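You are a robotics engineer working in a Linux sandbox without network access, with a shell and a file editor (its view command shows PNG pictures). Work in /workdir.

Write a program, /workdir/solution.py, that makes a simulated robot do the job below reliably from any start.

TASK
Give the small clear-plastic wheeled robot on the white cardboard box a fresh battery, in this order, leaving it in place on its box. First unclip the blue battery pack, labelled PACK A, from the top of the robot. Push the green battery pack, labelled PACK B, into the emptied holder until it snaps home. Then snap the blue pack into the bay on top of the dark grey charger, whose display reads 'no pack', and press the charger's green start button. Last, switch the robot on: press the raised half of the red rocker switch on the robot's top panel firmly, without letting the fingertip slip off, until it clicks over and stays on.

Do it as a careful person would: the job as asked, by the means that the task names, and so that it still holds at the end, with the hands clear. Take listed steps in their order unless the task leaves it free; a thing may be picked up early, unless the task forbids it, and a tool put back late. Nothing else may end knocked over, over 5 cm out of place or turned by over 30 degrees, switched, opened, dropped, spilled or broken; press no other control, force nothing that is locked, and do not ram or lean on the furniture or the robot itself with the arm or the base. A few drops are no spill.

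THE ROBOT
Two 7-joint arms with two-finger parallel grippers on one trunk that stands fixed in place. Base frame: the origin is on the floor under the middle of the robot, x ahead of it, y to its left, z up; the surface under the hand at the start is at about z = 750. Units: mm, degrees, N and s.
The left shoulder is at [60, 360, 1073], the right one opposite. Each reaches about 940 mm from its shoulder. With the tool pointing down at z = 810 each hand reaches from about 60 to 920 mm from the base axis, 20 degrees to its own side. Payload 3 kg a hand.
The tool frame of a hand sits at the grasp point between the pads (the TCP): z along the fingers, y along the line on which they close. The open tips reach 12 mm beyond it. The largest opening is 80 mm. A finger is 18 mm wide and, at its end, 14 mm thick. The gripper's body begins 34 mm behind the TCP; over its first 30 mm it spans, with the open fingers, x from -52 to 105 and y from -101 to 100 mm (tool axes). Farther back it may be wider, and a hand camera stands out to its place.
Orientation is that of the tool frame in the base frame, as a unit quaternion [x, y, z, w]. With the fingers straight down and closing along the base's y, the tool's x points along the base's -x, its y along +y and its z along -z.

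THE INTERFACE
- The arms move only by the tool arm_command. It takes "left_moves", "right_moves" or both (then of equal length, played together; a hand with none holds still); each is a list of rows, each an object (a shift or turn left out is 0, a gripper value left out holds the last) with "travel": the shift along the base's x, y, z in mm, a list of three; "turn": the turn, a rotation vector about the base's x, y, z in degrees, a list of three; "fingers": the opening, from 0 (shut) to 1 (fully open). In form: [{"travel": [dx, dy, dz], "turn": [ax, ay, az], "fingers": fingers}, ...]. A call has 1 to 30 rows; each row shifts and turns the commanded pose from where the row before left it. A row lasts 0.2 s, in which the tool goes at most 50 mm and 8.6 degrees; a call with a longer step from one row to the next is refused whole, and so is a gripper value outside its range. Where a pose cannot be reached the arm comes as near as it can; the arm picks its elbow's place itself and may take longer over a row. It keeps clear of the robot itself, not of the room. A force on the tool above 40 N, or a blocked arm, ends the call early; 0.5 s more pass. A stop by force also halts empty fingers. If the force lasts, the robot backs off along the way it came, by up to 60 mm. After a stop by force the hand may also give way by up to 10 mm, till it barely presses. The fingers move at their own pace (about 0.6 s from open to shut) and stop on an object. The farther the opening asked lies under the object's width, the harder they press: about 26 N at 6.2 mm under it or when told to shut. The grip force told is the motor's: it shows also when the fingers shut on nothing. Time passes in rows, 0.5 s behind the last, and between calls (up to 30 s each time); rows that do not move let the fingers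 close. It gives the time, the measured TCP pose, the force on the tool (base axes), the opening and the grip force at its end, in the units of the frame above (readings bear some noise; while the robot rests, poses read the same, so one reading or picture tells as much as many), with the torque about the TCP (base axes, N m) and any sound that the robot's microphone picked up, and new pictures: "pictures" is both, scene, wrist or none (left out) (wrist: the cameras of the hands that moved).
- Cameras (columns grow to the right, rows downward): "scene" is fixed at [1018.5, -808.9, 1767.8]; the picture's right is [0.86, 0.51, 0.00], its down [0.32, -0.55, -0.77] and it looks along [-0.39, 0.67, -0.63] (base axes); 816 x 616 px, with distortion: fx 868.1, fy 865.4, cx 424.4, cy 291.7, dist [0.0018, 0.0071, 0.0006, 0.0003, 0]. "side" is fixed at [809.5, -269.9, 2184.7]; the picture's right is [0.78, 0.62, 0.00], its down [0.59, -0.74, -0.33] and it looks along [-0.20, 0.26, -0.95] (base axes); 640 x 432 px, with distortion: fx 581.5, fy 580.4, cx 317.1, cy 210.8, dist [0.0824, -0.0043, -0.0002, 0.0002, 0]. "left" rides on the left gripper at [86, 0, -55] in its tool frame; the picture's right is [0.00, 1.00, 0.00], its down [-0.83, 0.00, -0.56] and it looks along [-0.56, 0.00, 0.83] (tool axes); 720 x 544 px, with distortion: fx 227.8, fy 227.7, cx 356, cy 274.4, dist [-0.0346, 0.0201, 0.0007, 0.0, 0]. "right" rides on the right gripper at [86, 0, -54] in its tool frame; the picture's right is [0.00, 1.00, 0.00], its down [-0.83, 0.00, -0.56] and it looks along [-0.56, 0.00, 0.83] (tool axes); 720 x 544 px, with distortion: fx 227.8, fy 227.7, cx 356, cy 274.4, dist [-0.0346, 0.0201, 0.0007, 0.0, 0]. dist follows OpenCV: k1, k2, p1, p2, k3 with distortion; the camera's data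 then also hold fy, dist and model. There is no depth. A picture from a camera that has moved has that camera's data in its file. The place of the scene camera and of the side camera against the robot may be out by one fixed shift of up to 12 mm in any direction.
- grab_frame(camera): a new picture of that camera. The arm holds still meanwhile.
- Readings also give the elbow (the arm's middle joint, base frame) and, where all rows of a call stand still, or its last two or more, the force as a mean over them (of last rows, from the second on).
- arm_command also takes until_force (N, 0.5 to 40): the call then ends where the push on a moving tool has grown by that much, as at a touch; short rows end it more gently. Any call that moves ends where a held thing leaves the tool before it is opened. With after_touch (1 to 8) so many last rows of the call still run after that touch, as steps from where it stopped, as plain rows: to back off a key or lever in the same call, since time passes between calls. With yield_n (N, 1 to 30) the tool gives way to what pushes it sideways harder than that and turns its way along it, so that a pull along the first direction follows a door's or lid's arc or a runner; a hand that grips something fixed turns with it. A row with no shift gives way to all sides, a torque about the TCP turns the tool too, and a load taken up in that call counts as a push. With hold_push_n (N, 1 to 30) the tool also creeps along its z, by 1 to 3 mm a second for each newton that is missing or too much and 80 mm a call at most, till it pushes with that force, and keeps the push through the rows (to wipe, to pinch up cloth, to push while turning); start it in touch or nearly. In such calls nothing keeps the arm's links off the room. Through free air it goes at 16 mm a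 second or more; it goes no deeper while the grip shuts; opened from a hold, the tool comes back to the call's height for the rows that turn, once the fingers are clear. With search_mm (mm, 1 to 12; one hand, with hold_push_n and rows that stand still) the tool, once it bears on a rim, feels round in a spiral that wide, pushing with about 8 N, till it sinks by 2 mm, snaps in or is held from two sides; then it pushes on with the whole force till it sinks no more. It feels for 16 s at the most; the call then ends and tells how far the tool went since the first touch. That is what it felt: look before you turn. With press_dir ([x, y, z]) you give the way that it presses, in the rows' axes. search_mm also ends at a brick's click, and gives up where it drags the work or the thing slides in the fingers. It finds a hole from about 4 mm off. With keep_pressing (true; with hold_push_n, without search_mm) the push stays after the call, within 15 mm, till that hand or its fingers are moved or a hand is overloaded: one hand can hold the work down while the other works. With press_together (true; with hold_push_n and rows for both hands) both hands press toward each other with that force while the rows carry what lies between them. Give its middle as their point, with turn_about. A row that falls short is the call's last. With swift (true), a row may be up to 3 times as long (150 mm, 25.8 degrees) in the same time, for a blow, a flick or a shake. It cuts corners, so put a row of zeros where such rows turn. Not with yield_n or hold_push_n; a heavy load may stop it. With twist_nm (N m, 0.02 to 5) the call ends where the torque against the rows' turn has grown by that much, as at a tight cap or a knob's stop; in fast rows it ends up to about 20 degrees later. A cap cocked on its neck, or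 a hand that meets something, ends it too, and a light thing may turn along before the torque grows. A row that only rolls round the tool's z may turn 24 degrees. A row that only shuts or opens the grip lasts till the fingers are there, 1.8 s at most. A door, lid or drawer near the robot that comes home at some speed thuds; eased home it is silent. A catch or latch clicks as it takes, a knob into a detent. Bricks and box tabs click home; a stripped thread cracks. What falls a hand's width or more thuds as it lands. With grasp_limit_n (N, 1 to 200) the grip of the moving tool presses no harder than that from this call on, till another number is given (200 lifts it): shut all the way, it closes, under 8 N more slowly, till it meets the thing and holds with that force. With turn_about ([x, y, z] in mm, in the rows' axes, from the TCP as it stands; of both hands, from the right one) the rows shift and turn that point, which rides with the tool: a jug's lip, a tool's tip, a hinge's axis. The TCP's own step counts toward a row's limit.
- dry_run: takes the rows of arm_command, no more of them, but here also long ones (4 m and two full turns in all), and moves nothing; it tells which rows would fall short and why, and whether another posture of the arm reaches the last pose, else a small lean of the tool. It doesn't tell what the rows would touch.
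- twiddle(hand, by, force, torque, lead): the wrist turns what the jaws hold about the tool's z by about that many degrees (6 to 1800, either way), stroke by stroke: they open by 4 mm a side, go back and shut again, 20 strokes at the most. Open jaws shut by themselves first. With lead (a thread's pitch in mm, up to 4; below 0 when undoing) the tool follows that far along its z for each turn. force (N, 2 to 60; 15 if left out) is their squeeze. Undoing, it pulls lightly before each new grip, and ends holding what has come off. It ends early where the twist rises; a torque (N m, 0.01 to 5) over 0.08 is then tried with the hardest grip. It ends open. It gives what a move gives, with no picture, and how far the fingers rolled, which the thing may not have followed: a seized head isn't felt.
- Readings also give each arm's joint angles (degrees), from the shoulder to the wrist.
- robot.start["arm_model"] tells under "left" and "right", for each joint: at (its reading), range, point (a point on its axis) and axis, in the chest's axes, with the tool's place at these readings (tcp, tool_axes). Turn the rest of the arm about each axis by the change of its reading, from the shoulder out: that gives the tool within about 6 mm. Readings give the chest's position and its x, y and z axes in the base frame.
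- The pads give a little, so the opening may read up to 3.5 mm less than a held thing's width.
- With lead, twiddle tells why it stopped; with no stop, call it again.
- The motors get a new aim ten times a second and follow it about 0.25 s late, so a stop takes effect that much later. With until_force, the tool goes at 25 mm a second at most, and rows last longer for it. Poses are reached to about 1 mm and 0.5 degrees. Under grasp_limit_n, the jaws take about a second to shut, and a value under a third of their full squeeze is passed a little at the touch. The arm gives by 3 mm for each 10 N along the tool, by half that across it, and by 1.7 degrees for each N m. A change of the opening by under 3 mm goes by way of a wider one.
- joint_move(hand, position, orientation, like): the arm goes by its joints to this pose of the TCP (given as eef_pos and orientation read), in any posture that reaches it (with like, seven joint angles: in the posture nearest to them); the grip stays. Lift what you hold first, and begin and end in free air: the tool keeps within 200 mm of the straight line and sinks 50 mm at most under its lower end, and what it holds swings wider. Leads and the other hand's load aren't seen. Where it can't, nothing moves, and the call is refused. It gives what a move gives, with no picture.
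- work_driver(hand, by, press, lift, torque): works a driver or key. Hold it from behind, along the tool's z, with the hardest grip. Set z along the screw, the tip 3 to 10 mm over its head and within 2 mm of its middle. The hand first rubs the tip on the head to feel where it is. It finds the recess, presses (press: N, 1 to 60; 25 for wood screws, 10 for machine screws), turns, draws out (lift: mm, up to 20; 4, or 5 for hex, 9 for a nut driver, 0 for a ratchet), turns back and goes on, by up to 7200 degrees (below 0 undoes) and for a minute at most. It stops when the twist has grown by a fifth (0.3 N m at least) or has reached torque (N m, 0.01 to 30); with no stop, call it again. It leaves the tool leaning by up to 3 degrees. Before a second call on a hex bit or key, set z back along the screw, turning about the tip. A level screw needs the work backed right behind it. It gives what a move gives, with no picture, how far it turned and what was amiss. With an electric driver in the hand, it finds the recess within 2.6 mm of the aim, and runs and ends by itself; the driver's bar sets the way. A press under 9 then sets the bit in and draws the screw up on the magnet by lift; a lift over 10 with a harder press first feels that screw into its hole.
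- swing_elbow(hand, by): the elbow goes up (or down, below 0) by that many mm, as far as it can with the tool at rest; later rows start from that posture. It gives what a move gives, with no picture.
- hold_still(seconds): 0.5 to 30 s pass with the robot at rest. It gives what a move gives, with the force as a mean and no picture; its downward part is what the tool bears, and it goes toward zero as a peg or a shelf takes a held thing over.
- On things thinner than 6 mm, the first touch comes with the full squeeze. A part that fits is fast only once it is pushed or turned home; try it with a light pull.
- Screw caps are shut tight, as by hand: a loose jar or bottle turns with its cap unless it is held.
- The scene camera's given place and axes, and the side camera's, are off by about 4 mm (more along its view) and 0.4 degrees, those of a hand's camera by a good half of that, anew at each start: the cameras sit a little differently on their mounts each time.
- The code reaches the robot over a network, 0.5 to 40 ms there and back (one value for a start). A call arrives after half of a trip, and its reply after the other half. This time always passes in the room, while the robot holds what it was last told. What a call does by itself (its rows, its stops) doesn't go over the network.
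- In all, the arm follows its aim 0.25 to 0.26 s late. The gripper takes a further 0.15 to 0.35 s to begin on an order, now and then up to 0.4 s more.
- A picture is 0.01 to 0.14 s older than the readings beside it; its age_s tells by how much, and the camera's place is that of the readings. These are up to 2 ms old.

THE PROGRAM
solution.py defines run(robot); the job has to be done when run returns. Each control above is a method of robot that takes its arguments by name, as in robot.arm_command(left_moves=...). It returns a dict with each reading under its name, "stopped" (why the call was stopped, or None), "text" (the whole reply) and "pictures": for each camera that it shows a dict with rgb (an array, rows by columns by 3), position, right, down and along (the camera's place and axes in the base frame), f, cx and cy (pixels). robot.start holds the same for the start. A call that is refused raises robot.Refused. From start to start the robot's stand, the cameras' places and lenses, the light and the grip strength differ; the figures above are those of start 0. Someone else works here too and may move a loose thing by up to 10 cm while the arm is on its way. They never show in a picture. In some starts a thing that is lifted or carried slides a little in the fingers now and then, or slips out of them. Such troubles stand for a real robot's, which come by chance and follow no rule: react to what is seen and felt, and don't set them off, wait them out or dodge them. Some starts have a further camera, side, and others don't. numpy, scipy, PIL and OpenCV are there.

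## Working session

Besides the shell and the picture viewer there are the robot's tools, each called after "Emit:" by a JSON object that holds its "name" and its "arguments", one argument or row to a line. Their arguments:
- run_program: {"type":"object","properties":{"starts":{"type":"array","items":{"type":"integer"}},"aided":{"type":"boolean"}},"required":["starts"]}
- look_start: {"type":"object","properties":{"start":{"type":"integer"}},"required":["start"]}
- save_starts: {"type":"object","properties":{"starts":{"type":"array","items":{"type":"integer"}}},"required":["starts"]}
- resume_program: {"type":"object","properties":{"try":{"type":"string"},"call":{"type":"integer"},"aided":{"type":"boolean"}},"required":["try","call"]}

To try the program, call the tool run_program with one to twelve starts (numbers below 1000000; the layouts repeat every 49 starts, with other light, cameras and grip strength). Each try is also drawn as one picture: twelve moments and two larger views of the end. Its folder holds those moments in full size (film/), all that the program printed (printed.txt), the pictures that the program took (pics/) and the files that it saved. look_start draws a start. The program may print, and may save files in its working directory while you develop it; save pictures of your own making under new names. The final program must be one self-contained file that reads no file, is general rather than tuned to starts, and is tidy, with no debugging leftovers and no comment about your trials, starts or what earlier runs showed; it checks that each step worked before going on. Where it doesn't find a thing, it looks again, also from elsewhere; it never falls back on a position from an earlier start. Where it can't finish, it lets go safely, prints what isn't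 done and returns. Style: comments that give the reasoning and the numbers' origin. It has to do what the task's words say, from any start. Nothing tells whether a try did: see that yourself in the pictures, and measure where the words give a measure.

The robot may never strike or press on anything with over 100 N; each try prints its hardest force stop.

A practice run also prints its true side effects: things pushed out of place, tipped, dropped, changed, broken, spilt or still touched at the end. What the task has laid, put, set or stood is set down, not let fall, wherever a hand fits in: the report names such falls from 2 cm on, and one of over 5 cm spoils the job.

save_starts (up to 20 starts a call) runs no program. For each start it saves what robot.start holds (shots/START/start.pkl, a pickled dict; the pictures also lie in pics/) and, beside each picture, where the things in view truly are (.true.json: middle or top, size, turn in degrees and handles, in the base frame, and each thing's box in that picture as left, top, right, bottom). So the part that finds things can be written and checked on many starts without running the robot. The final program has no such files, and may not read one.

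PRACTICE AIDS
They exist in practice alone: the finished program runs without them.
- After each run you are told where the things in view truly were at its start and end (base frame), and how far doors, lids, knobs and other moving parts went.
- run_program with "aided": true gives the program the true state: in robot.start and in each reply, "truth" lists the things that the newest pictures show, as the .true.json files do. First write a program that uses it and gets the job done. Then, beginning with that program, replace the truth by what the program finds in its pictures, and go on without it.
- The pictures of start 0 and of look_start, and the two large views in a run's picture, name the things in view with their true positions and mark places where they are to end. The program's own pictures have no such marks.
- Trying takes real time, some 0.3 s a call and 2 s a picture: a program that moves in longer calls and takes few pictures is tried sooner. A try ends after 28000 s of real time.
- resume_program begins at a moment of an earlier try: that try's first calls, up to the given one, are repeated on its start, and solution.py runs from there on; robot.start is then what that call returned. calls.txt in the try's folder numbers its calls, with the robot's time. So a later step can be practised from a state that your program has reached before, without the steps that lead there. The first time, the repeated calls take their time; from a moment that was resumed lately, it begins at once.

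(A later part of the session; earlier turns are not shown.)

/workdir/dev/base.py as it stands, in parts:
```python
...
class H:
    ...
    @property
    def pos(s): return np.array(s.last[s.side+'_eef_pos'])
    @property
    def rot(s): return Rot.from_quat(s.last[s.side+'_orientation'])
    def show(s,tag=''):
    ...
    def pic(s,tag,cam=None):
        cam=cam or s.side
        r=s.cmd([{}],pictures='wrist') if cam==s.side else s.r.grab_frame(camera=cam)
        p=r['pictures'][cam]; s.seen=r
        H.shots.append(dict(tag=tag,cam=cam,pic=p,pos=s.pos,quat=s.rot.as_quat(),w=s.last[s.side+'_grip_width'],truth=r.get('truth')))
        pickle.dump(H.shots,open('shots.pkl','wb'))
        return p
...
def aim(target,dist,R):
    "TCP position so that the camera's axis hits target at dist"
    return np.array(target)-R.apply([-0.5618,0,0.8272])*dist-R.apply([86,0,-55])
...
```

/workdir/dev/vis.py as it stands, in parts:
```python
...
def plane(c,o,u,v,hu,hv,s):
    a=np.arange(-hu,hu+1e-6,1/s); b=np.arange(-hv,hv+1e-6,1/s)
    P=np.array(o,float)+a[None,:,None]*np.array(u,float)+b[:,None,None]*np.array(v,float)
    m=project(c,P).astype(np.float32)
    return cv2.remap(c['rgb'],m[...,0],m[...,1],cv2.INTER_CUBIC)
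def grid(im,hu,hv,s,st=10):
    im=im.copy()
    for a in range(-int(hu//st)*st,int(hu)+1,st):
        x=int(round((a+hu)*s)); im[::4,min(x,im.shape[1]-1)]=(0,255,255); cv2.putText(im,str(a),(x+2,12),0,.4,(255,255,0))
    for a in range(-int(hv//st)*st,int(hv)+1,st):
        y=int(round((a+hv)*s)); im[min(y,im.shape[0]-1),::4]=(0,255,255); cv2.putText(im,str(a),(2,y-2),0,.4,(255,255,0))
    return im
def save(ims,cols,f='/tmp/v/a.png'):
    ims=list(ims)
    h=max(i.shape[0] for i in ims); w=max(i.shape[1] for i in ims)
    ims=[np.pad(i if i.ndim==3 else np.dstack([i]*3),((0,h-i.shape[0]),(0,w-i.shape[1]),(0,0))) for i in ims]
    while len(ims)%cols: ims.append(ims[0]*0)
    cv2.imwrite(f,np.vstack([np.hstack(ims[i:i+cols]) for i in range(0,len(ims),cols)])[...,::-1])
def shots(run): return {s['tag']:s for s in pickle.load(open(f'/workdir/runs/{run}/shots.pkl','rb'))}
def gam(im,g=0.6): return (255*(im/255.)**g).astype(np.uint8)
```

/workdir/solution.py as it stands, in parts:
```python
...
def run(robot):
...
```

```bash
cd /workdir; cat > dev/p0.py <<'E'
import cv2
import numpy as np
from scipy.spatial.transform import Rotation

X, Y, Z = np.eye(3)

def turn(axis, degrees):
    return Rotation.from_rotvec(np.asarray(axis, float) * degrees, degrees=True).as_matrix()

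class Pose:
    def __init__(self, at=(0, 0, 0), axes=np.eye(3)):
        self.at = np.array(at, float); self.axes = np.array(axes, float)
    def __call__(self, points): return np.asarray(points, float) @ self.axes.T + self.at
    def __mul__(self, o): return Pose(self(o.at), self.axes @ o.axes)
    def inverse(self): return Pose(-self.at @ self.axes, self.axes.T)
    def shifted(self, by): return Pose(self.at + by, self.axes)
    @property
    def heading(self): return np.degrees(np.arctan2(-self.axes[0, 1], self.axes[1, 1]))

class View:
    def __init__(self, picture, correction=(0, 0, 0)):
        self.axes = np.array([picture[k] for k in ("right", "down", "along")], float)
        self.place = picture["position"] + np.asarray(correction, float) @ self.axes
        self.focus = np.array([picture["f"], picture.get("fy", picture["f"])])
        self.centre = np.array([picture["cx"], picture["cy"]])
        self.dist = np.array(picture.get("dist", np.zeros(5)), float)
        rgb = cv2.GaussianBlur(picture["rgb"].astype(np.float32), (0, 0), 0.6)
        pixels = rgb[::4, ::4].reshape(-1, 3)
        grey = pixels.sum(1)
        low, high = np.percentile(grey, [55, 90])
        self.rgb = rgb / np.median(pixels[(grey >= low) & (grey <= high)], axis=0)
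        self.clear = np.ones(rgb.shape[:2], np.float32)
    def project(self, points):
        d = (np.asarray(points, float) - self.place) @ self.axes.T
        x, y = np.moveaxis(np.clip(d[..., :2] / np.maximum(d[..., 2:], 1e-3), -3, 3), -1, 0)
        k1, k2, p1, p2, k3 = self.dist
        r2 = x * x + y * y
        gain = 1 + r2 * (k1 + r2 * (k2 + r2 * k3))
        return self.centre + self.focus * np.stack([x * gain + 2 * p1 * x * y + p2 * (r2 + 2 * x * x), y * gain + 2 * p2 * x * y + p1 * (r2 + 2 * y * y)], -1)
    def sample(self, pixels):
        pixels = pixels.astype(np.float32)
        return (cv2.remap(self.rgb, pixels, None, cv2.INTER_LINEAR), cv2.remap(self.clear, pixels, None, cv2.INTER_LINEAR) > 0.99)

def edge_hits(view, pts, tang, outw, contrast, reach):
    uv = view.project(pts)
    t = view.project(pts + 0.5 * tang) - uv
    t /= np.linalg.norm(t, axis=1, keepdims=True) + 1e-9
    n = t[:, ::-1] * [1, -1]
    n *= np.sign(np.sum(n * (view.project(pts + 0.5 * outw) - uv), axis=1))[:, None]
    s = np.arange(-reach - 1.5, reach + 1.51, 0.25)
    line = uv[:, None] + s[:, None] * n[:, None]
    got = [view.sample(line + k * t[:, None]) for k in (-1.2, 0, 1.2)]
    prof = np.einsum("nsc,nc->ns", sum(g[0] for g in got) / 3, contrast)
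    slope = prof[:, 10:] - prof[:, :-10]
    s = s[5:-5]
    best = np.argmax((slope * np.exp(-0.5 * (s / (1.2*reach)) ** 2))[:, 1:-1], axis=1) + 1
    i = np.arange(len(best))
    a, b, c = slope[i, best - 1], slope[i, best], slope[i, best + 1]
    off = s[best] + 0.25 * np.clip(0.5 * (a - c) / np.minimum(a - 2 * b + c, -1e-9), -1, 1)
    return uv + off[:, None] * n, n, b, got[1][1].all(1)
E
cat > /tmp/fing.py <<'E'
import sys; sys.path.insert(0,'/workdir/dev')
from p0 import *
import pickle
from scipy.optimize import least_squares
np.set_printoptions(precision=2,suppress=True,linewidth=160)
def finger_edges(w):
    E=[];k=[]
    for sg in (-1,1):
        h=w/2
        for j,(a,b,o) in enumerate([((9,h,9.3),(9,h+7.5,9.3),Z),((9,h+9.1,7.5),(9,h+9.1,-4),Y),((7,h+8.4,-6.1),(-7,h+8.4,-6.1),Y),((-9,h+1.5,-5.3),(-9,h+7,-5.3),-Z)]):
            a,b,o=[np.array(v,float)*[1,sg,1] for v in (a,b,o)]
            for f in np.linspace(0,1,6): E.append((a+(b-a)*f,(b-a)/np.linalg.norm(b-a),o)); k.append(j)
    return [np.array(x) for x in zip(*E)]+[np.array(k)]
def calib(pic,tool,w):
    P,T,O,k=finger_edges(w); v=View(pic); p0=v.place.copy(); Pw=tool(P); T=T@tool.axes.T; O=O@tool.axes.T
    C=np.ones((len(P),3))/3
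    c=np.zeros(3)
    for reach in (12,8,4,2,2):
        v.place=p0+c@v.axes
        uv,n,b,ok=edge_hits(v,Pw,T,O,C,reach)
        def f(c):
            v.place=p0+c@v.axes
            return np.sum((v.project(Pw)-uv)*n,1)
        r=least_squares(f,c,loss='cauchy',f_scale=reach/4); c=r.x
    return c,r.fun,k,b
if __name__=='__main__':
  out=[];res=[]
  for s in range(40):
    d=pickle.load(open(f'/workdir/shots/{s}/start.pkl','rb'))
    for h in ('left','right'):
        tool=Pose(d[h+'_eef_pos'],Rotation.from_quat(d[h+'_orientation']).as_matrix())
        c,r,k,b=calib(d['pictures'][h],tool,80)
        out.append(np.r_[c,np.linalg.norm(c),r.std(),b.min()]); res.append(r)
  out=np.array(out); print(out[:20]); print(out.mean(0),out.std(0),out.max(0)); print(np.median(res,0).reshape(-1,6))
E
python3 /tmp/fing.py
```

```text
[[-0.47  0.08 -2.11  2.16  0.7   0.14]
 [ 1.89  1.66  0.01  2.52  0.6   0.19]
 [-0.12 -0.27 -2.65  2.67  0.61  0.13]
 [-2.45  0.85 -0.5   2.64  0.5   0.17]
 [-1.37 -0.65  4.29  4.55  0.73  0.12]
 [ 1.01  1.51  0.11  1.82  1.01  0.  ]
 [ 2.53 -0.89 -1.03  2.87  0.76  0.16]
 [ 1.69 -1.64  1.92  3.04  0.65  0.22]
 [-1.17 -0.94 -1.24  1.95  0.69  0.15]
 [-1.41  2.99 -2.11  3.92  0.56  0.17]
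 [-0.73 -0.   -2.73  2.82  0.59  0.15]
 [ 1.89 -0.23 -1.51  2.43  0.7   0.19]
 [-0.94 -0.08  0.92  1.31  0.72  0.18]
 [ 1.83 -0.55  2.67  3.28  0.75  0.13]
 [-0.42 -2.69 -0.21  2.73  0.61  0.2 ]
 [ 1.37 -0.15  4.19  4.41  0.58  0.15]
 [ 2.15 -2.5   3.02  4.47  0.68  0.17]
 [ 0.98 -1.33 -2.08  2.66  0.54  0.14]
 [ 0.87 -0.86 -6.15  6.27  0.7   0.17]
 [-0.22 -0.97 -6.2   6.28  0.6   0.2 ]]
[ 0.18  0.01 -0.46  3.25  0.68  0.16] [1.63 1.52 2.71 1.4  0.14 0.05] [3.73 3.72 5.46 7.45 1.48 0.27]
[[ 0.3   0.25  0.18  0.11  0.01 -0.03]
 [-0.25 -0.29 -0.36 -0.39 -0.39 -0.39]
 [ 0.71  0.68  0.71  0.65  0.66  0.59]
 [-0.03 -0.08 -0.15 -0.25 -0.32 -0.42]
 [ 0.25  0.19  0.13  0.04 -0.02 -0.01]
 [-0.31 -0.4  -0.42 -0.58 -0.65 -0.74]
 [ 0.31  0.35  0.36  0.35  0.34  0.72]
 [ 0.04 -0.04 -0.06 -0.12 -0.19 -0.26]]
```

```bash
cd /workdir; cat > /tmp/t.py <<'E'
import sys; sys.path.insert(0,'/workdir/dev')
from vis import *
C={(1,'left'):(-0.12,-0.27,-2.65),(1,'right'):(-2.45,0.85,-0.5),(0,'left'):(-0.47,0.08,-2.11),(0,'right'):(1.89,1.66,0.01)}
def pic(run,k):
    s=shots(run)[k]; p=dict(s['pic']); p['position']=p['position']+np.array(C[int(run[-1]),s['cam']])@np.array([p['right'],p['down'],p['along']]); return p
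def R(p,o,hu,hv,s=7,u=[0,-1,0],v=[-1,0,0]): return grid(gam(plane(p,o,u,v,hu,hv,s)),hu,hv,s)
c,s_=np.cos(np.radians(24)),np.sin(np.radians(24))
ims=[R(pic('006_start1','e2'),[924,231.5,917],48,25),R(pic('007_start1','C1'),[686,-250,787],48,25),
 R(pic('007_start1','B1'),[625,-115,776],48,25,u=[s_,-c,0],v=[-c,-s_,0]),R(pic('005_start1','open'),[924,231.5,943],48,25)]
save(ims,2)
ims=[R(pic('005_start1','above'),[924-50,231.5,919],50,35),R(pic('005_start1','above'),[924-50,231.5,925],50,35)]
save(ims,2,'/tmp/v/b.png')
a=cv2.imread('/tmp/v/a.png');b=cv2.imread('/tmp/v/b.png'); save([a[...,::-1],b[...,::-1]],1)
E
python3 /tmp/t.py
```

```text
(no output)
```

View /tmp/v/a.png

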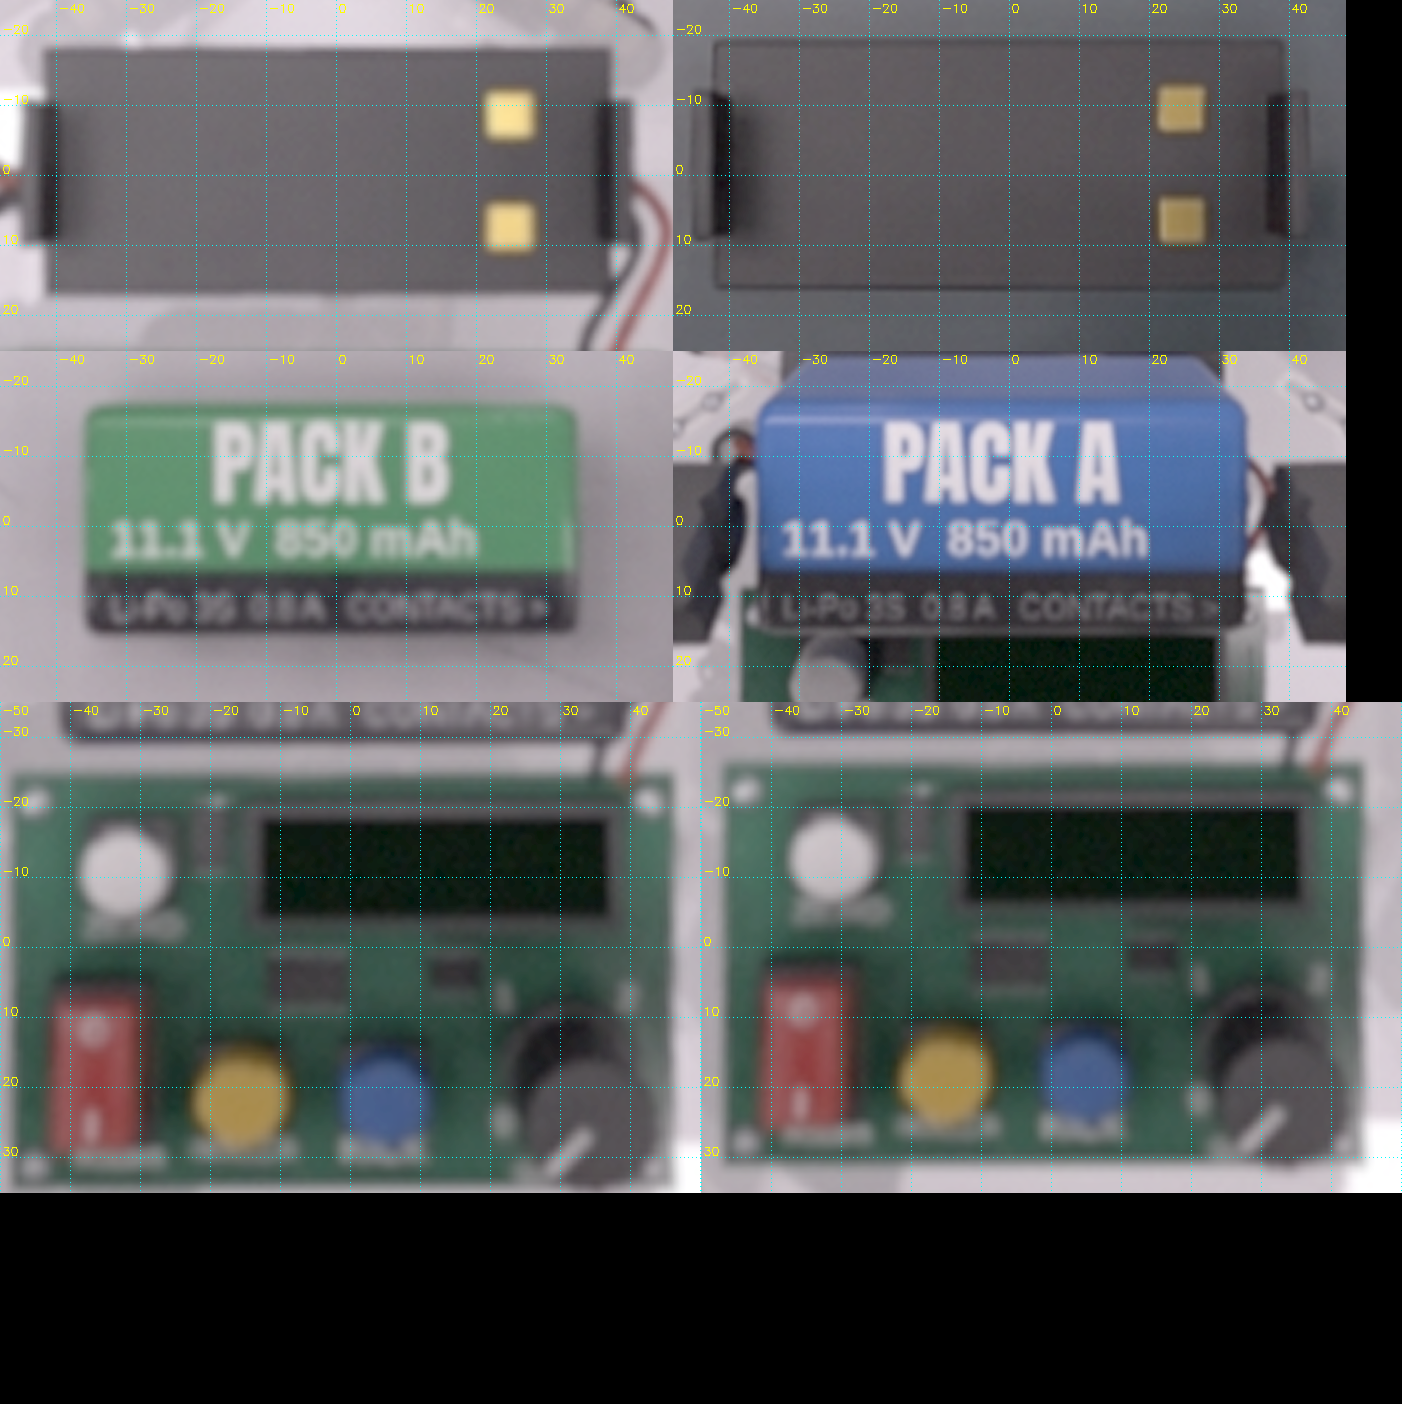

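```bash
cd /workdir; cat > dev/p1_geom.py <<'E'
import itertools

import cv2
import numpy as np
from scipy.spatial.transform import Rotation

X, Y, Z = np.eye(3)
TABLE_Z = 750.0  # "about" in the task; it only seeds the searches, the close looks measure heights


# ------------------------------------------------------------------------------------ geometry

def turn(axis, degrees):
    return Rotation.from_rotvec(np.asarray(axis, float) * degrees, degrees=True).as_matrix()


def turn_between(start, end):
    """The rotation vector (degrees, base axes) that takes one set of axes to the other."""
    return Rotation.from_matrix(end @ start.T).as_rotvec(degrees=True)


def unit(vectors):
    return vectors / (np.linalg.norm(vectors, axis=-1, keepdims=True) + 1e-9)


def corners(*spans):
    return np.array(list(itertools.product(*spans)), float)


class Pose:
    """A frame: its origin and its axes (as columns). Calling it maps points out of the frame."""

    def __init__(self, at=(0, 0, 0), axes=np.eye(3)):
        self.at = np.array(at, float)
        self.axes = np.array(axes, float)

    def __call__(self, points):
        return np.asarray(points, float) @ self.axes.T + self.at

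    def __mul__(self, other):
        return Pose(self(other.at), self.axes @ other.axes)

    def inverse(self):
        return Pose(-self.at @ self.axes, self.axes.T)

    def shifted(self, by):
        return Pose(self.at + by, self.axes)

    @property
    def heading(self):
        """How far the frame's y axis is turned about the vertical, in degrees."""
        return np.degrees(np.arctan2(-self.axes[0, 1], self.axes[1, 1]))

    @property
    def tilt(self):
        """The angle between the frame's z axis and the vertical, in degrees."""
        return np.degrees(np.arccos(np.clip(self.axes[2, 2], -1, 1)))


E
cat > dev/p2_models.py <<'E'
# ---------------------------------------------------------------------- what the things look like
# Each thing is a rounded box, flat coloured patches, or both. Sizes (mm) are measured in rectified
# close-ups; colours are RGB relative to the white table top. In every frame z is up, the print
# reads along -y, and so the contacts of packs and holders lie toward -y.

def rect(x0, x1, y0, y1, z):
    return np.array([(x0, y0, z), (x1, y0, z), (x1, y1, z), (x0, y1, z)], float)


def disc(x, y, radius, z):
    angles = np.radians(np.arange(0, 360, 30))
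    return np.c_[x + radius * np.cos(angles), y + radius * np.sin(angles), np.full(12, z)]


class Model:
    """body is (middle, half sizes, edge radius, colour); patches are (outline, colour, sharp).

    Patches are listed from the lowest up. Only those with a sharp outline are used to measure.
    """

    def __init__(self, name, patches, body=None):
        self.name, self.patches, self.body = name, patches, body
        rows = []
        for number, (outline, colour, sharp) in enumerate(patches):
            if not sharp:
                continue
            for start, end in zip(outline, np.roll(outline, -1, axis=0)):
                along = unit(end - start)
                out = np.cross(along, Z)
                for point in self.spread(start, end):
                    covered = self.paint_at(point - out)[0] != number
                    beside, other = self.paint_at(point + 1.5 * out)
                    contrast = np.subtract(other, colour)
                    # The rim of a body is taken from its silhouette instead.
                    on_rim = body is not None and beside == -2
                    if not covered and not on_rim and np.linalg.norm(contrast) > 0.15:
                        rows.append((point, along, out, contrast))
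        self.patch_edges = rows

    @staticmethod
    def spread(start, end):
        """Points about 3 mm apart along an edge, clear of its corners."""
        count = max(1, round(np.linalg.norm(end - start) / 3))
        return start + np.outer((np.arange(count) + 0.5) / count, end - start)

    def paint_at(self, point):
        """The layer (patch number, -1 body, -2 surroundings) and colour seen from above."""
        for number, (outline, colour, _) in reversed(list(enumerate(self.patches))):
            if cv2.pointPolygonTest(np.float32(outline[:, :2]), tuple(point[:2]), False) >= 0:
                return number, colour
        if self.body and np.all(np.abs(point - self.body[0])[:2] <= self.body[1][:2]):
            return -1, self.body[3]
        return -2, WHITE

    def box(self, margin=0.0):
        middle, half = self.body[:2]
        return middle + corners(*[(-size - margin, size + margin) for size in half])

    def edges(self, eye):
        """Points, directions, outward directions and colour steps of the edges seen from eye."""
        rows = list(self.patch_edges) if eye[2] > 0.25 * np.linalg.norm(eye) else []
        if self.body:
            middle, half, radius, colour = self.body
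            core = np.subtract(half, radius)
            for axis, (i, j) in enumerate([(1, 2), (0, 2), (0, 1)]):
                along = np.eye(3)[axis]
                for side_i, side_j in corners((-1, 1), (-1, 1)):
                    offset = np.zeros(3)
                    offset[[i, j]] = side_i * core[i], side_j * core[j]
                    # The silhouette grazes the rounding at right angles to the line of sight.
                    sight = unit((eye - middle - offset) * (1 - along))
                    for out in np.cross(along, sight), np.cross(sight, along):
                        if out[i] * side_i > 0 and out[j] * side_j > 0:
                            line = middle + offset + radius * out
                            rows += [(point, along, out, np.subtract(WHITE, colour)) for point in
                                     self.spread(line - core[axis] * along, line + core[axis] * along)]
        return [np.array(column) for column in zip(*rows)]

    def template(self, rest, pixel):
        """The view from above in the attitude rest: picture, its middle's (x, y), its height."""
        shapes = [(self.box() @ rest.T, self.body[3])] if self.body else []
        if rest[2, 2] > 0.9:
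            shapes += [(outline @ rest.T, colour) for outline, colour, _ in self.patches]
        points = np.vstack([shape for shape, _ in shapes])
        middle = (points.min(0) + points.max(0))[:2] / 2
        size = np.ceil((np.ptp(points, axis=0)[:2] + 12) / pixel).astype(int)
        fine = 6  # painted six times finer, so that edges fall between pixels
        canvas = np.ones((size[1] * fine, size[0] * fine, 3), np.float32)
        for shape, colour in shapes:
            outline = ((shape[:, :2] - middle) / pixel + size / 2) * fine
            cv2.fillConvexPoly(canvas, cv2.convexHull(np.int32(outline)), tuple(map(float, colour)))
        height = shapes[0][0][:, 2].max()
        return cv2.resize(canvas, tuple(size), interpolation=cv2.INTER_AREA), middle, height


WHITE = (1.0, 1.0, 1.0)
BLACK = (0.24, 0.24, 0.24)
GOLD = (1.0, 0.85, 0.45)
PACK_GREEN = (0.27, 0.66, 0.36)
PACK_BLUE = (0.20, 0.42, 0.85)
PACK_HALF = np.array([17.0, 36.0, 13.0])
TAB_HEIGHT = 11.0  # of the two end tabs of a holder, above its plate


def pack_patches(colour, top):
    lettering = np.add(colour, WHITE) / 2
    return [(rect(-16.5, -7.0, -35.5, 35.5, top), BLACK, True),
            (rect(3.0, 14.7, -17.2, 17.2, top), lettering * 1.1, True),
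            (rect(-5.2, 0.0, -21.0, 32.0, top), lettering * 0.9, False)]


def pack_model(name, colour):
    return Model(name, pack_patches(colour, PACK_HALF[2]), (np.zeros(3), PACK_HALF, 3.0, colour))


def holder_patches(sharp):
    """The robot's holder and the charger's bay are the same part; the origin is on its plate."""
    return [(rect(-17.5, 17.5, -40.5, 40.5, 0), BLACK, sharp),
            (rect(-10, 10, 37.5, 44, 0), BLACK, False),
            (rect(-10, 10, -44, -37.5, 0), BLACK, False),
            (rect(4.8, 11.2, -29.2, -22.8, 0.4), GOLD, True),
            (rect(-11.2, -4.8, -29.2, -22.8, 0.4), GOLD, True)]


def seated_patches(colour):
    """A pack in a holder, as flat patches."""
    top = 2 * PACK_HALF[2]
    return [(rect(-16.5, 16.5, -35.2, 35.2, top), colour, True)] + pack_patches(colour, top)


ROBOT_SCREEN = rect(-46.0, -31.5, -38.0, 12.0, 5.0)
ROCKER = np.array([-66.0, 34.0, 9.0])
PANEL = [(rect(-83.5, -25.5, -47.0, 47.0, 2.0), (0.13, 0.34, 0.23), True),
         (ROBOT_SCREEN, (0.03, 0.06, 0.03), False),
         (disc(-67.0, -32.0, 9.5, 10.0), BLACK, False),                     # speed dial
         (disc(-38.0, 30.0, 6.2, 7.5), WHITE, True),                        # zero button
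         (disc(-70.0, 14.0, 6.2, 7.5), (0.90, 0.72, 0.20), True),           # roller button
         (disc(-70.0, -6.0, 6.2, 7.5), (0.20, 0.40, 0.80), True),           # kick button
         (rect(-77.0, -55.0, 28.0, 40.0, 9.0), (0.75, 0.20, 0.20), True)]   # rocker

CHARGER_SCREEN = rect(-65.0, -43.0, -18.0, 48.0, -2.0)
START_BUTTON = np.array([-53.0, -39.0, 4.0])
CHARGER_BODY = (np.array([-24.0, 0.0, -20.0]), np.array([52.5, 60.0, 17.0]), 3.0, (0.26, 0.32, 0.36))
CHARGER_TOP = [(CHARGER_SCREEN, (0.15, 0.40, 0.20), False),
               (disc(*START_BUTTON[:2], 8.0, START_BUTTON[2]), (0.26, 0.68, 0.38), True)]

PACK_A = pack_model("pack A", PACK_BLUE)
PACK_B = pack_model("pack B", PACK_GREEN)
ROBOT_WITH_A = Model("the robot", PANEL + seated_patches(PACK_BLUE))
ROBOT_WITH_B = Model("the robot", PANEL + seated_patches(PACK_GREEN))
ROBOT_EMPTY = Model("the robot's holder", PANEL + holder_patches(True))
CHARGER_EMPTY = Model("the charger", CHARGER_TOP + holder_patches(False), CHARGER_BODY)
CHARGER_WITH_A = Model("the charger", CHARGER_TOP + seated_patches(PACK_BLUE), CHARGER_BODY)
ROBOT_HOLDER_HEIGHT = 167.0  # of the plates above the table
CHARGER_BAY_HEIGHT = 37.0


class Fingertips:
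    """The outline of the two black pads, fully open, in the tool frame."""

    @staticmethod
    def edges(_eye):
        lines = [((9, 40.0, 9.3), (9, 47.5, 9.3), Z), ((9, 49.1, 7.5), (9, 49.1, -4), Y),
                 ((7, 48.6, -6.1), (-7, 48.6, -6.1), Y), ((-9, 41.5, -5.3), (-9, 47.0, -5.3), -Z)]
        rows = []
        for line, side in itertools.product(lines, (-1, 1)):
            start, end, out = np.array(line) * [1, side, 1]
            rows += [(point, unit(end - start), out, np.full(3, 0.4)) for point in np.linspace(start, end, 6)]
        return [np.array(column) for column in zip(*rows)]


E
cat > dev/p3_vision.py <<'E'
# -------------------------------------------------------------------------------------- vision

class View:
    """A picture with its camera, its colours divided by those of the table."""

    def __init__(self, picture, place=None):
        self.place = np.array(picture["position"] if place is None else place, float)
        self.axes = np.array([picture["right"], picture["down"], picture["along"]], float)
        self.focus = np.array([picture["f"], picture.get("fy", picture["f"])])
        self.centre = np.array([picture["cx"], picture["cy"]])
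        self.distortion = np.array(picture.get("dist", np.zeros(5)), float)
        rgb = cv2.GaussianBlur(picture["rgb"].astype(np.float32), (0, 0), 0.6)
        # The table fills most of every picture and is the brighter part of it.
        pixels = rgb[::4, ::4].reshape(-1, 3)
        brightness = pixels.sum(1)
        low, high = np.percentile(brightness, [55, 90])
        self.rgb = rgb / np.median(pixels[(brightness >= low) & (brightness <= high)], axis=0)
        self.clear = np.ones(rgb.shape[:2], np.float32)

    def project(self, points):
        local = (np.asarray(points, float) - self.place) @ self.axes.T
        # Clipped well outside the picture, where the lens formula no longer holds.
        x, y = np.moveaxis(np.clip(local[..., :2] / np.maximum(local[..., 2:], 1e-3), -3, 3), -1, 0)
        k1, k2, p1, p2, k3 = self.distortion
        r2 = x * x + y * y
        gain = np.maximum(1 + r2 * (k1 + r2 * (k2 + r2 * k3)), 0.5)
        bent = [x * gain + 2 * p1 * x * y + p2 * (r2 + 2 * x * x),
                y * gain + 2 * p2 * x * y + p1 * (r2 + 2 * y * y)]
        return self.centre + self.focus * np.stack(bent, -1)

    def hide(self, points):
        """Ignore what lies behind the convex body with these corners."""
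        cv2.fillConvexPoly(self.clear, cv2.convexHull(np.int32(self.project(points))), 0.0)

    def sample(self, pixels):
        """The colours at a grid of pixels, and whether each is in the picture and not hidden."""
        pixels = pixels.astype(np.float32)
        return (cv2.remap(self.rgb, pixels, None, cv2.INTER_LINEAR),
                cv2.remap(self.clear, pixels, None, cv2.INTER_LINEAR) > 0.99)

    def rectify(self, pose, half_x, half_y, pixel):
        """The x-y plane of pose as seen from straight above: columns along x, rows along y."""
        xs, ys = (pixel * np.arange(-round(half / pixel), round(half / pixel) + 1) for half in (half_x, half_y))
        grid = np.stack(np.broadcast_arrays(xs, ys[:, None], 0.0), -1)
        return self.sample(self.project(pose(grid)))


def features(rgb):
    """Brightness and two hues. The hues count double: most of the clutter is grey or black."""
    return cv2.transform(np.minimum(rgb, 1.2), np.array([[1 / 3, 1 / 3, 1 / 3], [-2, 2, 0], [-1, -1, 2]]))


def match(view, model, around, span, pixel, rest=np.eye(3), headings=range(0, 360, 10)):
    """Where the model's origin, at the height of around and within span of it, fits the view.

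    Returns (correlation, pose) of the best few places, best first.
    """
    template, middle, height = model.template(rest, pixel)
    template = cv2.GaussianBlur(features(template), (0, 0), 0.7)
    plane = Pose(around + height * Z)
    half = span + np.hypot(*middle) + pixel * max(template.shape[:2]) / 2
    rgb, seen = view.rectify(plane, half, half, pixel)
    rgb[~seen] = WHITE
    flat = features(rgb)
    side = len(flat)
    centre = (side - 1) / 2
    # A correlation ignores contrast, so on the bare table it would follow noise and shadows;
    # a faint chequer pattern, which no template resembles, gives that a floor.
    chequer = 0.1 * (np.indices((side, side)).sum(0) % 2)[..., None].astype(np.float32)
    found = []
    for heading in headings:
        spin = cv2.getRotationMatrix2D((centre, centre), float(heading), 1)
        turned = cv2.warpAffine(flat, spin, (side, side), borderValue=(1, 0, 0))
        scores = cv2.matchTemplate(turned + chequer, template, cv2.TM_CCOEFF_NORMED)
        for _ in range(3):
            _, score, _, corner = cv2.minMaxLoc(scores)
            cv2.circle(scores, corner, int(30 / pixel), -1, -1)
            offset = (corner + (np.array(template.shape[1::-1]) - 1) / 2 - centre) * pixel - middle
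            axes = turn(Z, heading)
            if np.hypot(*offset) <= span:
                found.append((score, Pose(around + axes @ [*offset, 0], axes @ rest)))
    return strongest(found)


def strongest(found, count=4, apart=30):
    """The best of these (score, pose) pairs that are at different places."""
    kept = []
    for score, pose in sorted(found, key=lambda pair: -pair[0]):
        if len(kept) < count and all(np.linalg.norm((pose.at - other.at)[:2]) > apart for _, other in kept):
            kept.append((score, pose))
    return kept


def find_edges(view, model, pose, reach):
    """Search across each edge of the model, up to reach pixels, for its step in colour.

    Returns the edge points (model frame), the pixels found, the edges' normals in the picture,
    and each step's size as a share of the expected one. Hidden points are left out.
    """
    points, along, out, contrast = model.edges(pose.inverse()(view.place))
    pixels = view.project(pose(points))
    tangent = unit(view.project(pose(points + along)) - pixels)
    normal = tangent[:, ::-1] * [1, -1]
    normal *= np.sign(np.sum(normal * (view.project(pose(points + out)) - pixels), 1))[:, None]
    steps = np.arange(-reach - 1.5, reach + 1.6, 0.25)
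    across = pixels[:, None] + steps[:, None] * normal[:, None]
    samples = [view.sample(across + side * tangent[:, None]) for side in (-1.2, 0, 1.2)]
    profile = np.einsum("nsc,nc->ns", np.mean([rgb for rgb, _ in samples], 0), contrast)
    rise = (profile[:, 10:] - profile[:, :-10]) / np.sum(contrast ** 2, 1)[:, None]
    steps = steps[5:-5]
    # The nearer of two like steps wins; a parabola through the peak gives the fraction.
    peak = 1 + np.argmax((rise * np.exp(-0.35 * (steps / reach) ** 2))[:, 1:-1], 1)
    before, top, after = (rise[np.arange(len(peak)), peak + k] for k in (-1, 0, 1))
    fraction = np.clip(0.5 * (before - after) / np.minimum(before - 2 * top + after, -1e-9), -1, 1)
    found = pixels + (steps[peak] + 0.25 * fraction)[:, None] * normal
    seen = samples[1][1][:, np.abs(np.arange(profile.shape[1]) - profile.shape[1] // 2) <= 8].all(1)
    return points[seen], found[seen], normal[seen], top[seen]


UPRIGHT = np.eye(6)[[0, 1, 2, 5]]  # the ways a fit may move a thing: shifts, then turns (base axes)
ANY_WAY = np.eye(6)


def fit(views, model, pose, ways=UPRIGHT, reaches=(8, 6, 4, 3, 2, 2)):
    """Move the model until its edges lie on those in the views (Gauss-Newton, robust weights).

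    Returns (quality, pose); quality is the share of visible edge points met within a pixel.
    """
    def moved(amounts):
        change = amounts @ ways
        return Pose(pose.at + change[:3], turn(change[3:], 1) @ pose.axes)

    def misses(amounts):
        trial = moved(amounts)
        return np.concatenate([np.sum((view.project(trial(points)) - found) * normal, 1)
                               for view, (points, found, normal, _) in zip(views, hits)])

    still = np.zeros(len(ways))
    for reach in reaches:
        hits = [find_edges(view, model, pose, reach) for view in views]
        distinct = np.concatenate([hit[3] for hit in hits]) > 0.12
        if distinct.sum() < 20:
            return 0.0, pose
        miss = misses(still)
        slopes = np.stack([(misses(0.01 * way) - miss) / 0.01 for way in np.eye(len(ways))], 1)
        amounts = still
        for _ in range(8):
            weights = distinct / (1 + ((miss + slopes @ amounts) / (0.3 * reach)) ** 2) ** 2
            normal_matrix = slopes.T @ (weights[:, None] * slopes) + 0.02 * np.eye(len(ways))
            amounts = -np.linalg.solve(normal_matrix, slopes.T @ (weights * miss))
        miss = misses(amounts)
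        pose = moved(amounts)
    return float(np.mean(distinct & (np.abs(miss) < 1))), pose


E
cat dev/p1_geom.py dev/p2_models.py dev/p3_vision.py > dev/seeing.py
cat > /tmp/t.py <<'E'
import sys,time,pickle,json,glob; sys.path.insert(0,'/workdir/dev')
from seeing import *
np.set_printoptions(precision=1,suppress=True,linewidth=160)
off={0:(0,0),1:(100,-50),2:(100,0),3:(50,50),4:(50,0)}
for s in range(0,40):
    d=pickle.load(open(f'/workdir/shots/{s}/start.pkl','rb'))
    t=[t for t in json.load(open(f'/workdir/shots/{s}/pics/000_scene.true.json'))['things'] if t['name']=='wheeled chassis'][0]
    o=np.array(t['centre'])-[781,288,857]
    line=f'{s}'
    t0=time.time()
    for m,T in((ROBOT_WITH_A,(824,282,917)),(CHARGER_EMPTY,(586,-200,787)),(PACK_B,(525,-65,763))):
        T=T+o
        for cam in ('scene',):
            f=match(View(d['pictures'][cam]),m,np.array([620,0,T[2]]),550,3,headings=range(0,360,15))
            line+=f' | {f[0][0]:.2f} e{np.linalg.norm(f[0][1].at-T):4.0f} h{f[0][1].heading:4.0f} ({f[1][0]:.2f})'
    print(line,round(time.time()-t0,1))
E
python3 /tmp/t.py
```

```text
0 | 0.57 e  13 h  -0 (0.43) | 0.63 e   8 h  -0 (0.46) | 0.71 e   8 h  30 (0.52) 2.4
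1 | 0.60 e  31 h  -0 (0.51) | 0.63 e  12 h  -0 (0.50) | 0.73 e  11 h  30 (0.53) 2.3
2 | 0.58 e   7 h  -0 (0.43) | 0.66 e  12 h  -0 (0.48) | 0.63 e  13 h  30 (0.50) 1.9
3 | 0.54 e  30 h  -0 (0.40) | 0.64 e  11 h  -0 (0.46) | 0.73 e  13 h  30 (0.46) 2.0
4 | 0.57 e  10 h  -0 (0.50) | 0.66 e  10 h  -0 (0.54) | 0.65 e   5 h  30 (0.46) 2.0
5 | 0.65 e  20 h  -0 (0.43) | 0.67 e  19 h  -0 (0.54) | 0.69 e  18 h  30 (0.49) 2.1
6 | 0.60 e  15 h  -0 (0.41) | 0.66 e  15 h  -0 (0.42) | 0.62 e  14 h  30 (0.59) 2.3
7 | 0.61 e   5 h  -0 (0.41) | 0.67 e   2 h  -0 (0.42) | 0.64 e   4 h  30 (0.49) 2.1
8 | 0.61 e  13 h  -0 (0.41) | 0.66 e  11 h  -0 (0.49) | 0.61 e   9 h-150 (0.47) 2.2
9 | 0.59 e   5 h  -0 (0.40) | 0.68 e   3 h  -0 (0.44) | 0.63 e   4 h  30 (0.54) 2.6
10 | 0.55 e  29 h  -0 (0.44) | 0.60 e  22 h  -0 (0.44) | 0.69 e  20 h  30 (0.58) 2.7
11 | 0.54 e  15 h  -0 (0.44) | 0.65 e   9 h  -0 (0.42) | 0.71 e   7 h  30 (0.53) 2.4
12 | 0.64 e  14 h  -0 (0.43) | 0.65 e   9 h  -0 (0.49) | 0.72 e  10 h  30 (0.48) 2.6
13 | 0.67 e  15 h  -0 (0.40) | 0.65 e   8 h  -0 (0.42) | 0.72 e   8 h  30 (0.45) 2.6
14 | 0.63 e  13 h  -0 (0.47) | 0.63 e   8 h  -0 (0.52) | 0.70 e  11 h  30 (0.49) 2.2
15 | 0.55 e  32 h  -0 (0.49) | 0.67 e  19 h  -0 (0.54) | 0.56 e  23 h  15 (0.48) 2.0
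16 | 0.61 e  16 h  -0 (0.47) | 0.64 e   4 h  -0 (0.47) | 0.74 e   4 h  30 (0.53) 1.9
17 | 0.60 e  11 h  -0 (0.50) | 0.63 e   5 h  -0 (0.52) | 0.72 e   6 h  30 (0.46) 2.3
18 | 0.62 e  16 h  -0 (0.43) | 0.68 e   8 h  -0 (0.50) | 0.74 e   8 h  30 (0.48) 2.0
19 | 0.57 e  18 h  -0 (0.46) | 0.64 e  10 h  -0 (0.53) | 0.46 e 617 h  90 (0.45) 2.1
20 | 0.56 e  20 h  -0 (0.44) | 0.63 e  13 h  -0 (0.43) | 0.70 e  11 h  30 (0.51) 2.3
21 | 0.60 e  26 h  -0 (0.43) | 0.65 e  15 h  -0 (0.42) | 0.74 e  15 h  30 (0.52) 2.2
22 | 0.60 e  17 h  -0 (0.49) | 0.66 e  10 h  -0 (0.54) | 0.70 e   4 h  30 (0.45) 2.3
23 | 0.62 e  21 h  -0 (0.43) | 0.66 e  17 h  -0 (0.50) | 0.62 e  14 h  30 (0.49) 2.2
24 | 0.61 e  29 h  -0 (0.45) | 0.62 e  13 h  -0 (0.46) | 0.72 e  11 h  30 (0.53) 2.2
25 | 0.59 e  24 h  -0 (0.48) | 0.63 e  12 h  -0 (0.47) | 0.71 e  10 h  30 (0.54) 2.4
26 | 0.52 e  10 h  -0 (0.49) | 0.59 e  10 h  -0 (0.43) | 0.61 e   8 h  30 (0.48) 3.3
27 | 0.52 e   8 h  -0 (0.49) | 0.58 e   0 h  -0 (0.49) | 0.54 e   4 h  30 (0.48) 3.1
28 | 0.58 e  21 h  -0 (0.44) | 0.62 e  14 h  -0 (0.45) | 0.72 e  12 h  30 (0.53) 3.1
29 | 0.62 e  25 h  -0 (0.48) | 0.65 e  12 h  -0 (0.48) | 0.73 e  12 h  30 (0.51) 3.2
30 | 0.52 e  32 h  -0 (0.44) | 0.61 e  18 h  -0 (0.46) | 0.60 e  17 h  30 (0.45) 2.8
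31 | 0.63 e  10 h  -0 (0.43) | 0.62 e  13 h  -0 (0.50) | 0.69 e   6 h  30 (0.49) 2.7
32 | 0.58 e   7 h  -0 (0.44) | 0.63 e   7 h  -0 (0.42) | 0.68 e   6 h  30 (0.49) 2.7
33 | 0.63 e  11 h  -0 (0.44) | 0.64 e   4 h  -0 (0.47) | 0.71 e   6 h  30 (0.50) 2.9
34 | 0.58 e  32 h  -0 (0.52) | 0.62 e  14 h  -0 (0.48) | 0.72 e  12 h  30 (0.50) 2.6
35 | 0.55 e  11 h  -0 (0.40) | 0.65 e   4 h  -0 (0.43) | 0.65 e   6 h  30 (0.51) 2.3
36 | 0.63 e   5 h  -0 (0.44) | 0.65 e   9 h  -0 (0.43) | 0.73 e   6 h  30 (0.51) 2.2
37 | 0.57 e  21 h  -0 (0.45) | 0.66 e  13 h  -0 (0.54) | 0.46 e  18 h  30 (0.45) 1.9
38 | 0.66 e  13 h  -0 (0.45) | 0.66 e  11 h  -0 (0.43) | 0.66 e  12 h  30 (0.44) 2.1
39 | 0.62 e  12 h  -0 (0.43) | 0.67 e   7 h  -0 (0.52) | 0.71 e   5 h  30 (0.49) 2.2
```

```bash
cd /workdir; cat > dev/dbg.py <<'E'
import sys,time,pickle,json,glob; sys.path.insert(0,'/workdir/dev')
import numpy as np, cv2
from vis import save, shots, gam
np.set_printoptions(precision=1,suppress=True,linewidth=200)
def overlay(M,view,model,pose,k=3,half=(110,85)):
    im=np.clip(view.rgb*190,0,255).astype(np.uint8); im=gam(im,.7); im[view.clear<.5]//=2
    pts,found,n,top=M.find_edges(view,model,pose,2)
    uv=view.project(pose(pts)); c=uv.mean(0).round().astype(int) if len(uv) else np.array([360,270])
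    im=cv2.resize(cv2.getRectSubPix(im,(2*half[0]+1,2*half[1]+1),tuple(map(float,c))),None,fx=k,fy=k,interpolation=cv2.INTER_CUBIC)
    for p,f,t,nn in zip(uv,found,top,n):
        q=((p-c+half+.5)*k).astype(int); good=t>.12 and abs((p-f)@nn)<1
        cv2.circle(im,tuple(map(int,q)),1,(0,255,0) if good else (255,0,0),-1)
    return im
E
cat > /tmp/t.py <<'E'
import sys; sys.path.insert(0,'/workdir/dev')
from dbg import *
import seeing as M
from seeing import *
def tool(s): return Pose(s['pos'],Rotation.from_quat(s['quat']).as_matrix())
def mount(pic,T):
    v=View(pic); q,p=fit([v],Fingertips,T,np.eye(6)[:3],(12,8,4,2,2))
    return q,v.axes@(v.place-p.at)
S={**shots('005_start1'),**shots('006_start1'),**shots('007_start1')}
mt={}
for k in ('above','B0','B1','RA0','Ain','sw0'):
    q,m=mount(S[k]['pic'],tool(S[k])); print(k,q,m.round(2)); mt.setdefault(S[k]['cam'],m)
def view(k):
    s=S[k]; v=View(s['pic']); v.place=s['pos']+mt[s['cam']]@v.axes; T=tool(s); h=s['w']/2
    for sg in (-1,1):
        v.hide(T(corners((-10,10),(sg*(h-.5),sg*(h+15)),(-7,10)))); v.hide(T(corners((-11,11),(sg*(h+7),sg*(h+35)),(-45,-6))))
    if 65<s['w']<75 and k not in('Bheld',): v.hide(T(corners((-20,20),(-37,37),(-5,40))))
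    return v
ims=[]
for k,m,T in [('above',ROBOT_WITH_A,(924,231.5,917)),('above2',ROBOT_WITH_A,(924,231.5,917)),('e1',ROBOT_EMPTY,(924,231.5,917)),('e2',ROBOT_EMPTY,(924,231.5,917)),('Bin',ROBOT_WITH_B,(924,231.5,917)),
   ('B1',PACK_B,(625,-115,763)),('B0',PACK_B,(625,-115,763)),('RA1',PACK_A,(524,0,763)),('C0',CHARGER_EMPTY,(686,-250,787)),('C1',CHARGER_EMPTY,(686,-250,787)),('Ain',CHARGER_WITH_A,(686,-250,787)),('Bheld',PACK_B,None)]:
    v=view(k); t0=time.time()
    if T is None:
        p0=Pose(S[k]['pos']+turn(Z,24)@[4,0,-16],turn(Z,24)); sc=0; q,p=fit([v],m,p0,ANY_WAY); T=p0.at
    else:
        sc,p0=match(v,m,np.array(T,float),60,1.5,headings=range(0,360,6))[0]; q,p=fit([v],m,p0)
    print(k,round(sc,2),round(q,2),p.at-T,round(p.heading,2),round(p.tilt,1),round(time.time()-t0,2))
    ims.append(overlay(M,v,m,p,2.2))
save(ims,4)
E
python3 /tmp/t.py
```

```text
above 0.75 [  0.2 -40.5 -96.4]
B0 0.75 [  0.3 -40.5 -96.4]
B1 0.6458333333333334 [  0.7 -40.3 -95.7]
RA0 0.75 [ -1.7 -38.9 -93.8]
Ain 0.75 [ -1.7 -38.9 -93.8]
sw0 0.6458333333333334 [  0.3 -40.5 -96.4]
above 0.76 0.75 [ 1.9 -0.4  5. ] -0.05 0.0 0.39
above2 0.66 0.38 [-5.7 -0.   1.6] -0.52 0.0 0.4
e1 0.25 0.14 [-38.5  15.6 -10.4] 163.11 0.0 0.38
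e2 0.31 0.21 [-46.7   1.  -12.6] 179.68 0.0 0.47
Bin 0.7 0.8 [ 1.8 -0.4  4.4] 0.08 0.0 0.4
B1 0.85 0.89 [-0.1  0.5 -2.3] 24.04 0.0 0.25
B0 0.81 1.0 [ 0.7  0.3 -0.1] 23.73 0.0 0.25
RA1 0.88 0.96 [ 0.3  0.3 -1.5] -0.45 0.0 0.22
C0 0.65 0.98 [ 0.6  0.3 -0.2] 0.15 0.0 0.42
C1 0.28 0.0 [-14.   13.3   1.3] 138.79 0.0 0.38
Ain 0.68 0.85 [-0.1 -0.3 -0.5] 0.4 0.0 0.4
Bheld 0 0.89 [-1.  -0.6  0.2] 23.41 0.8 0.02
```

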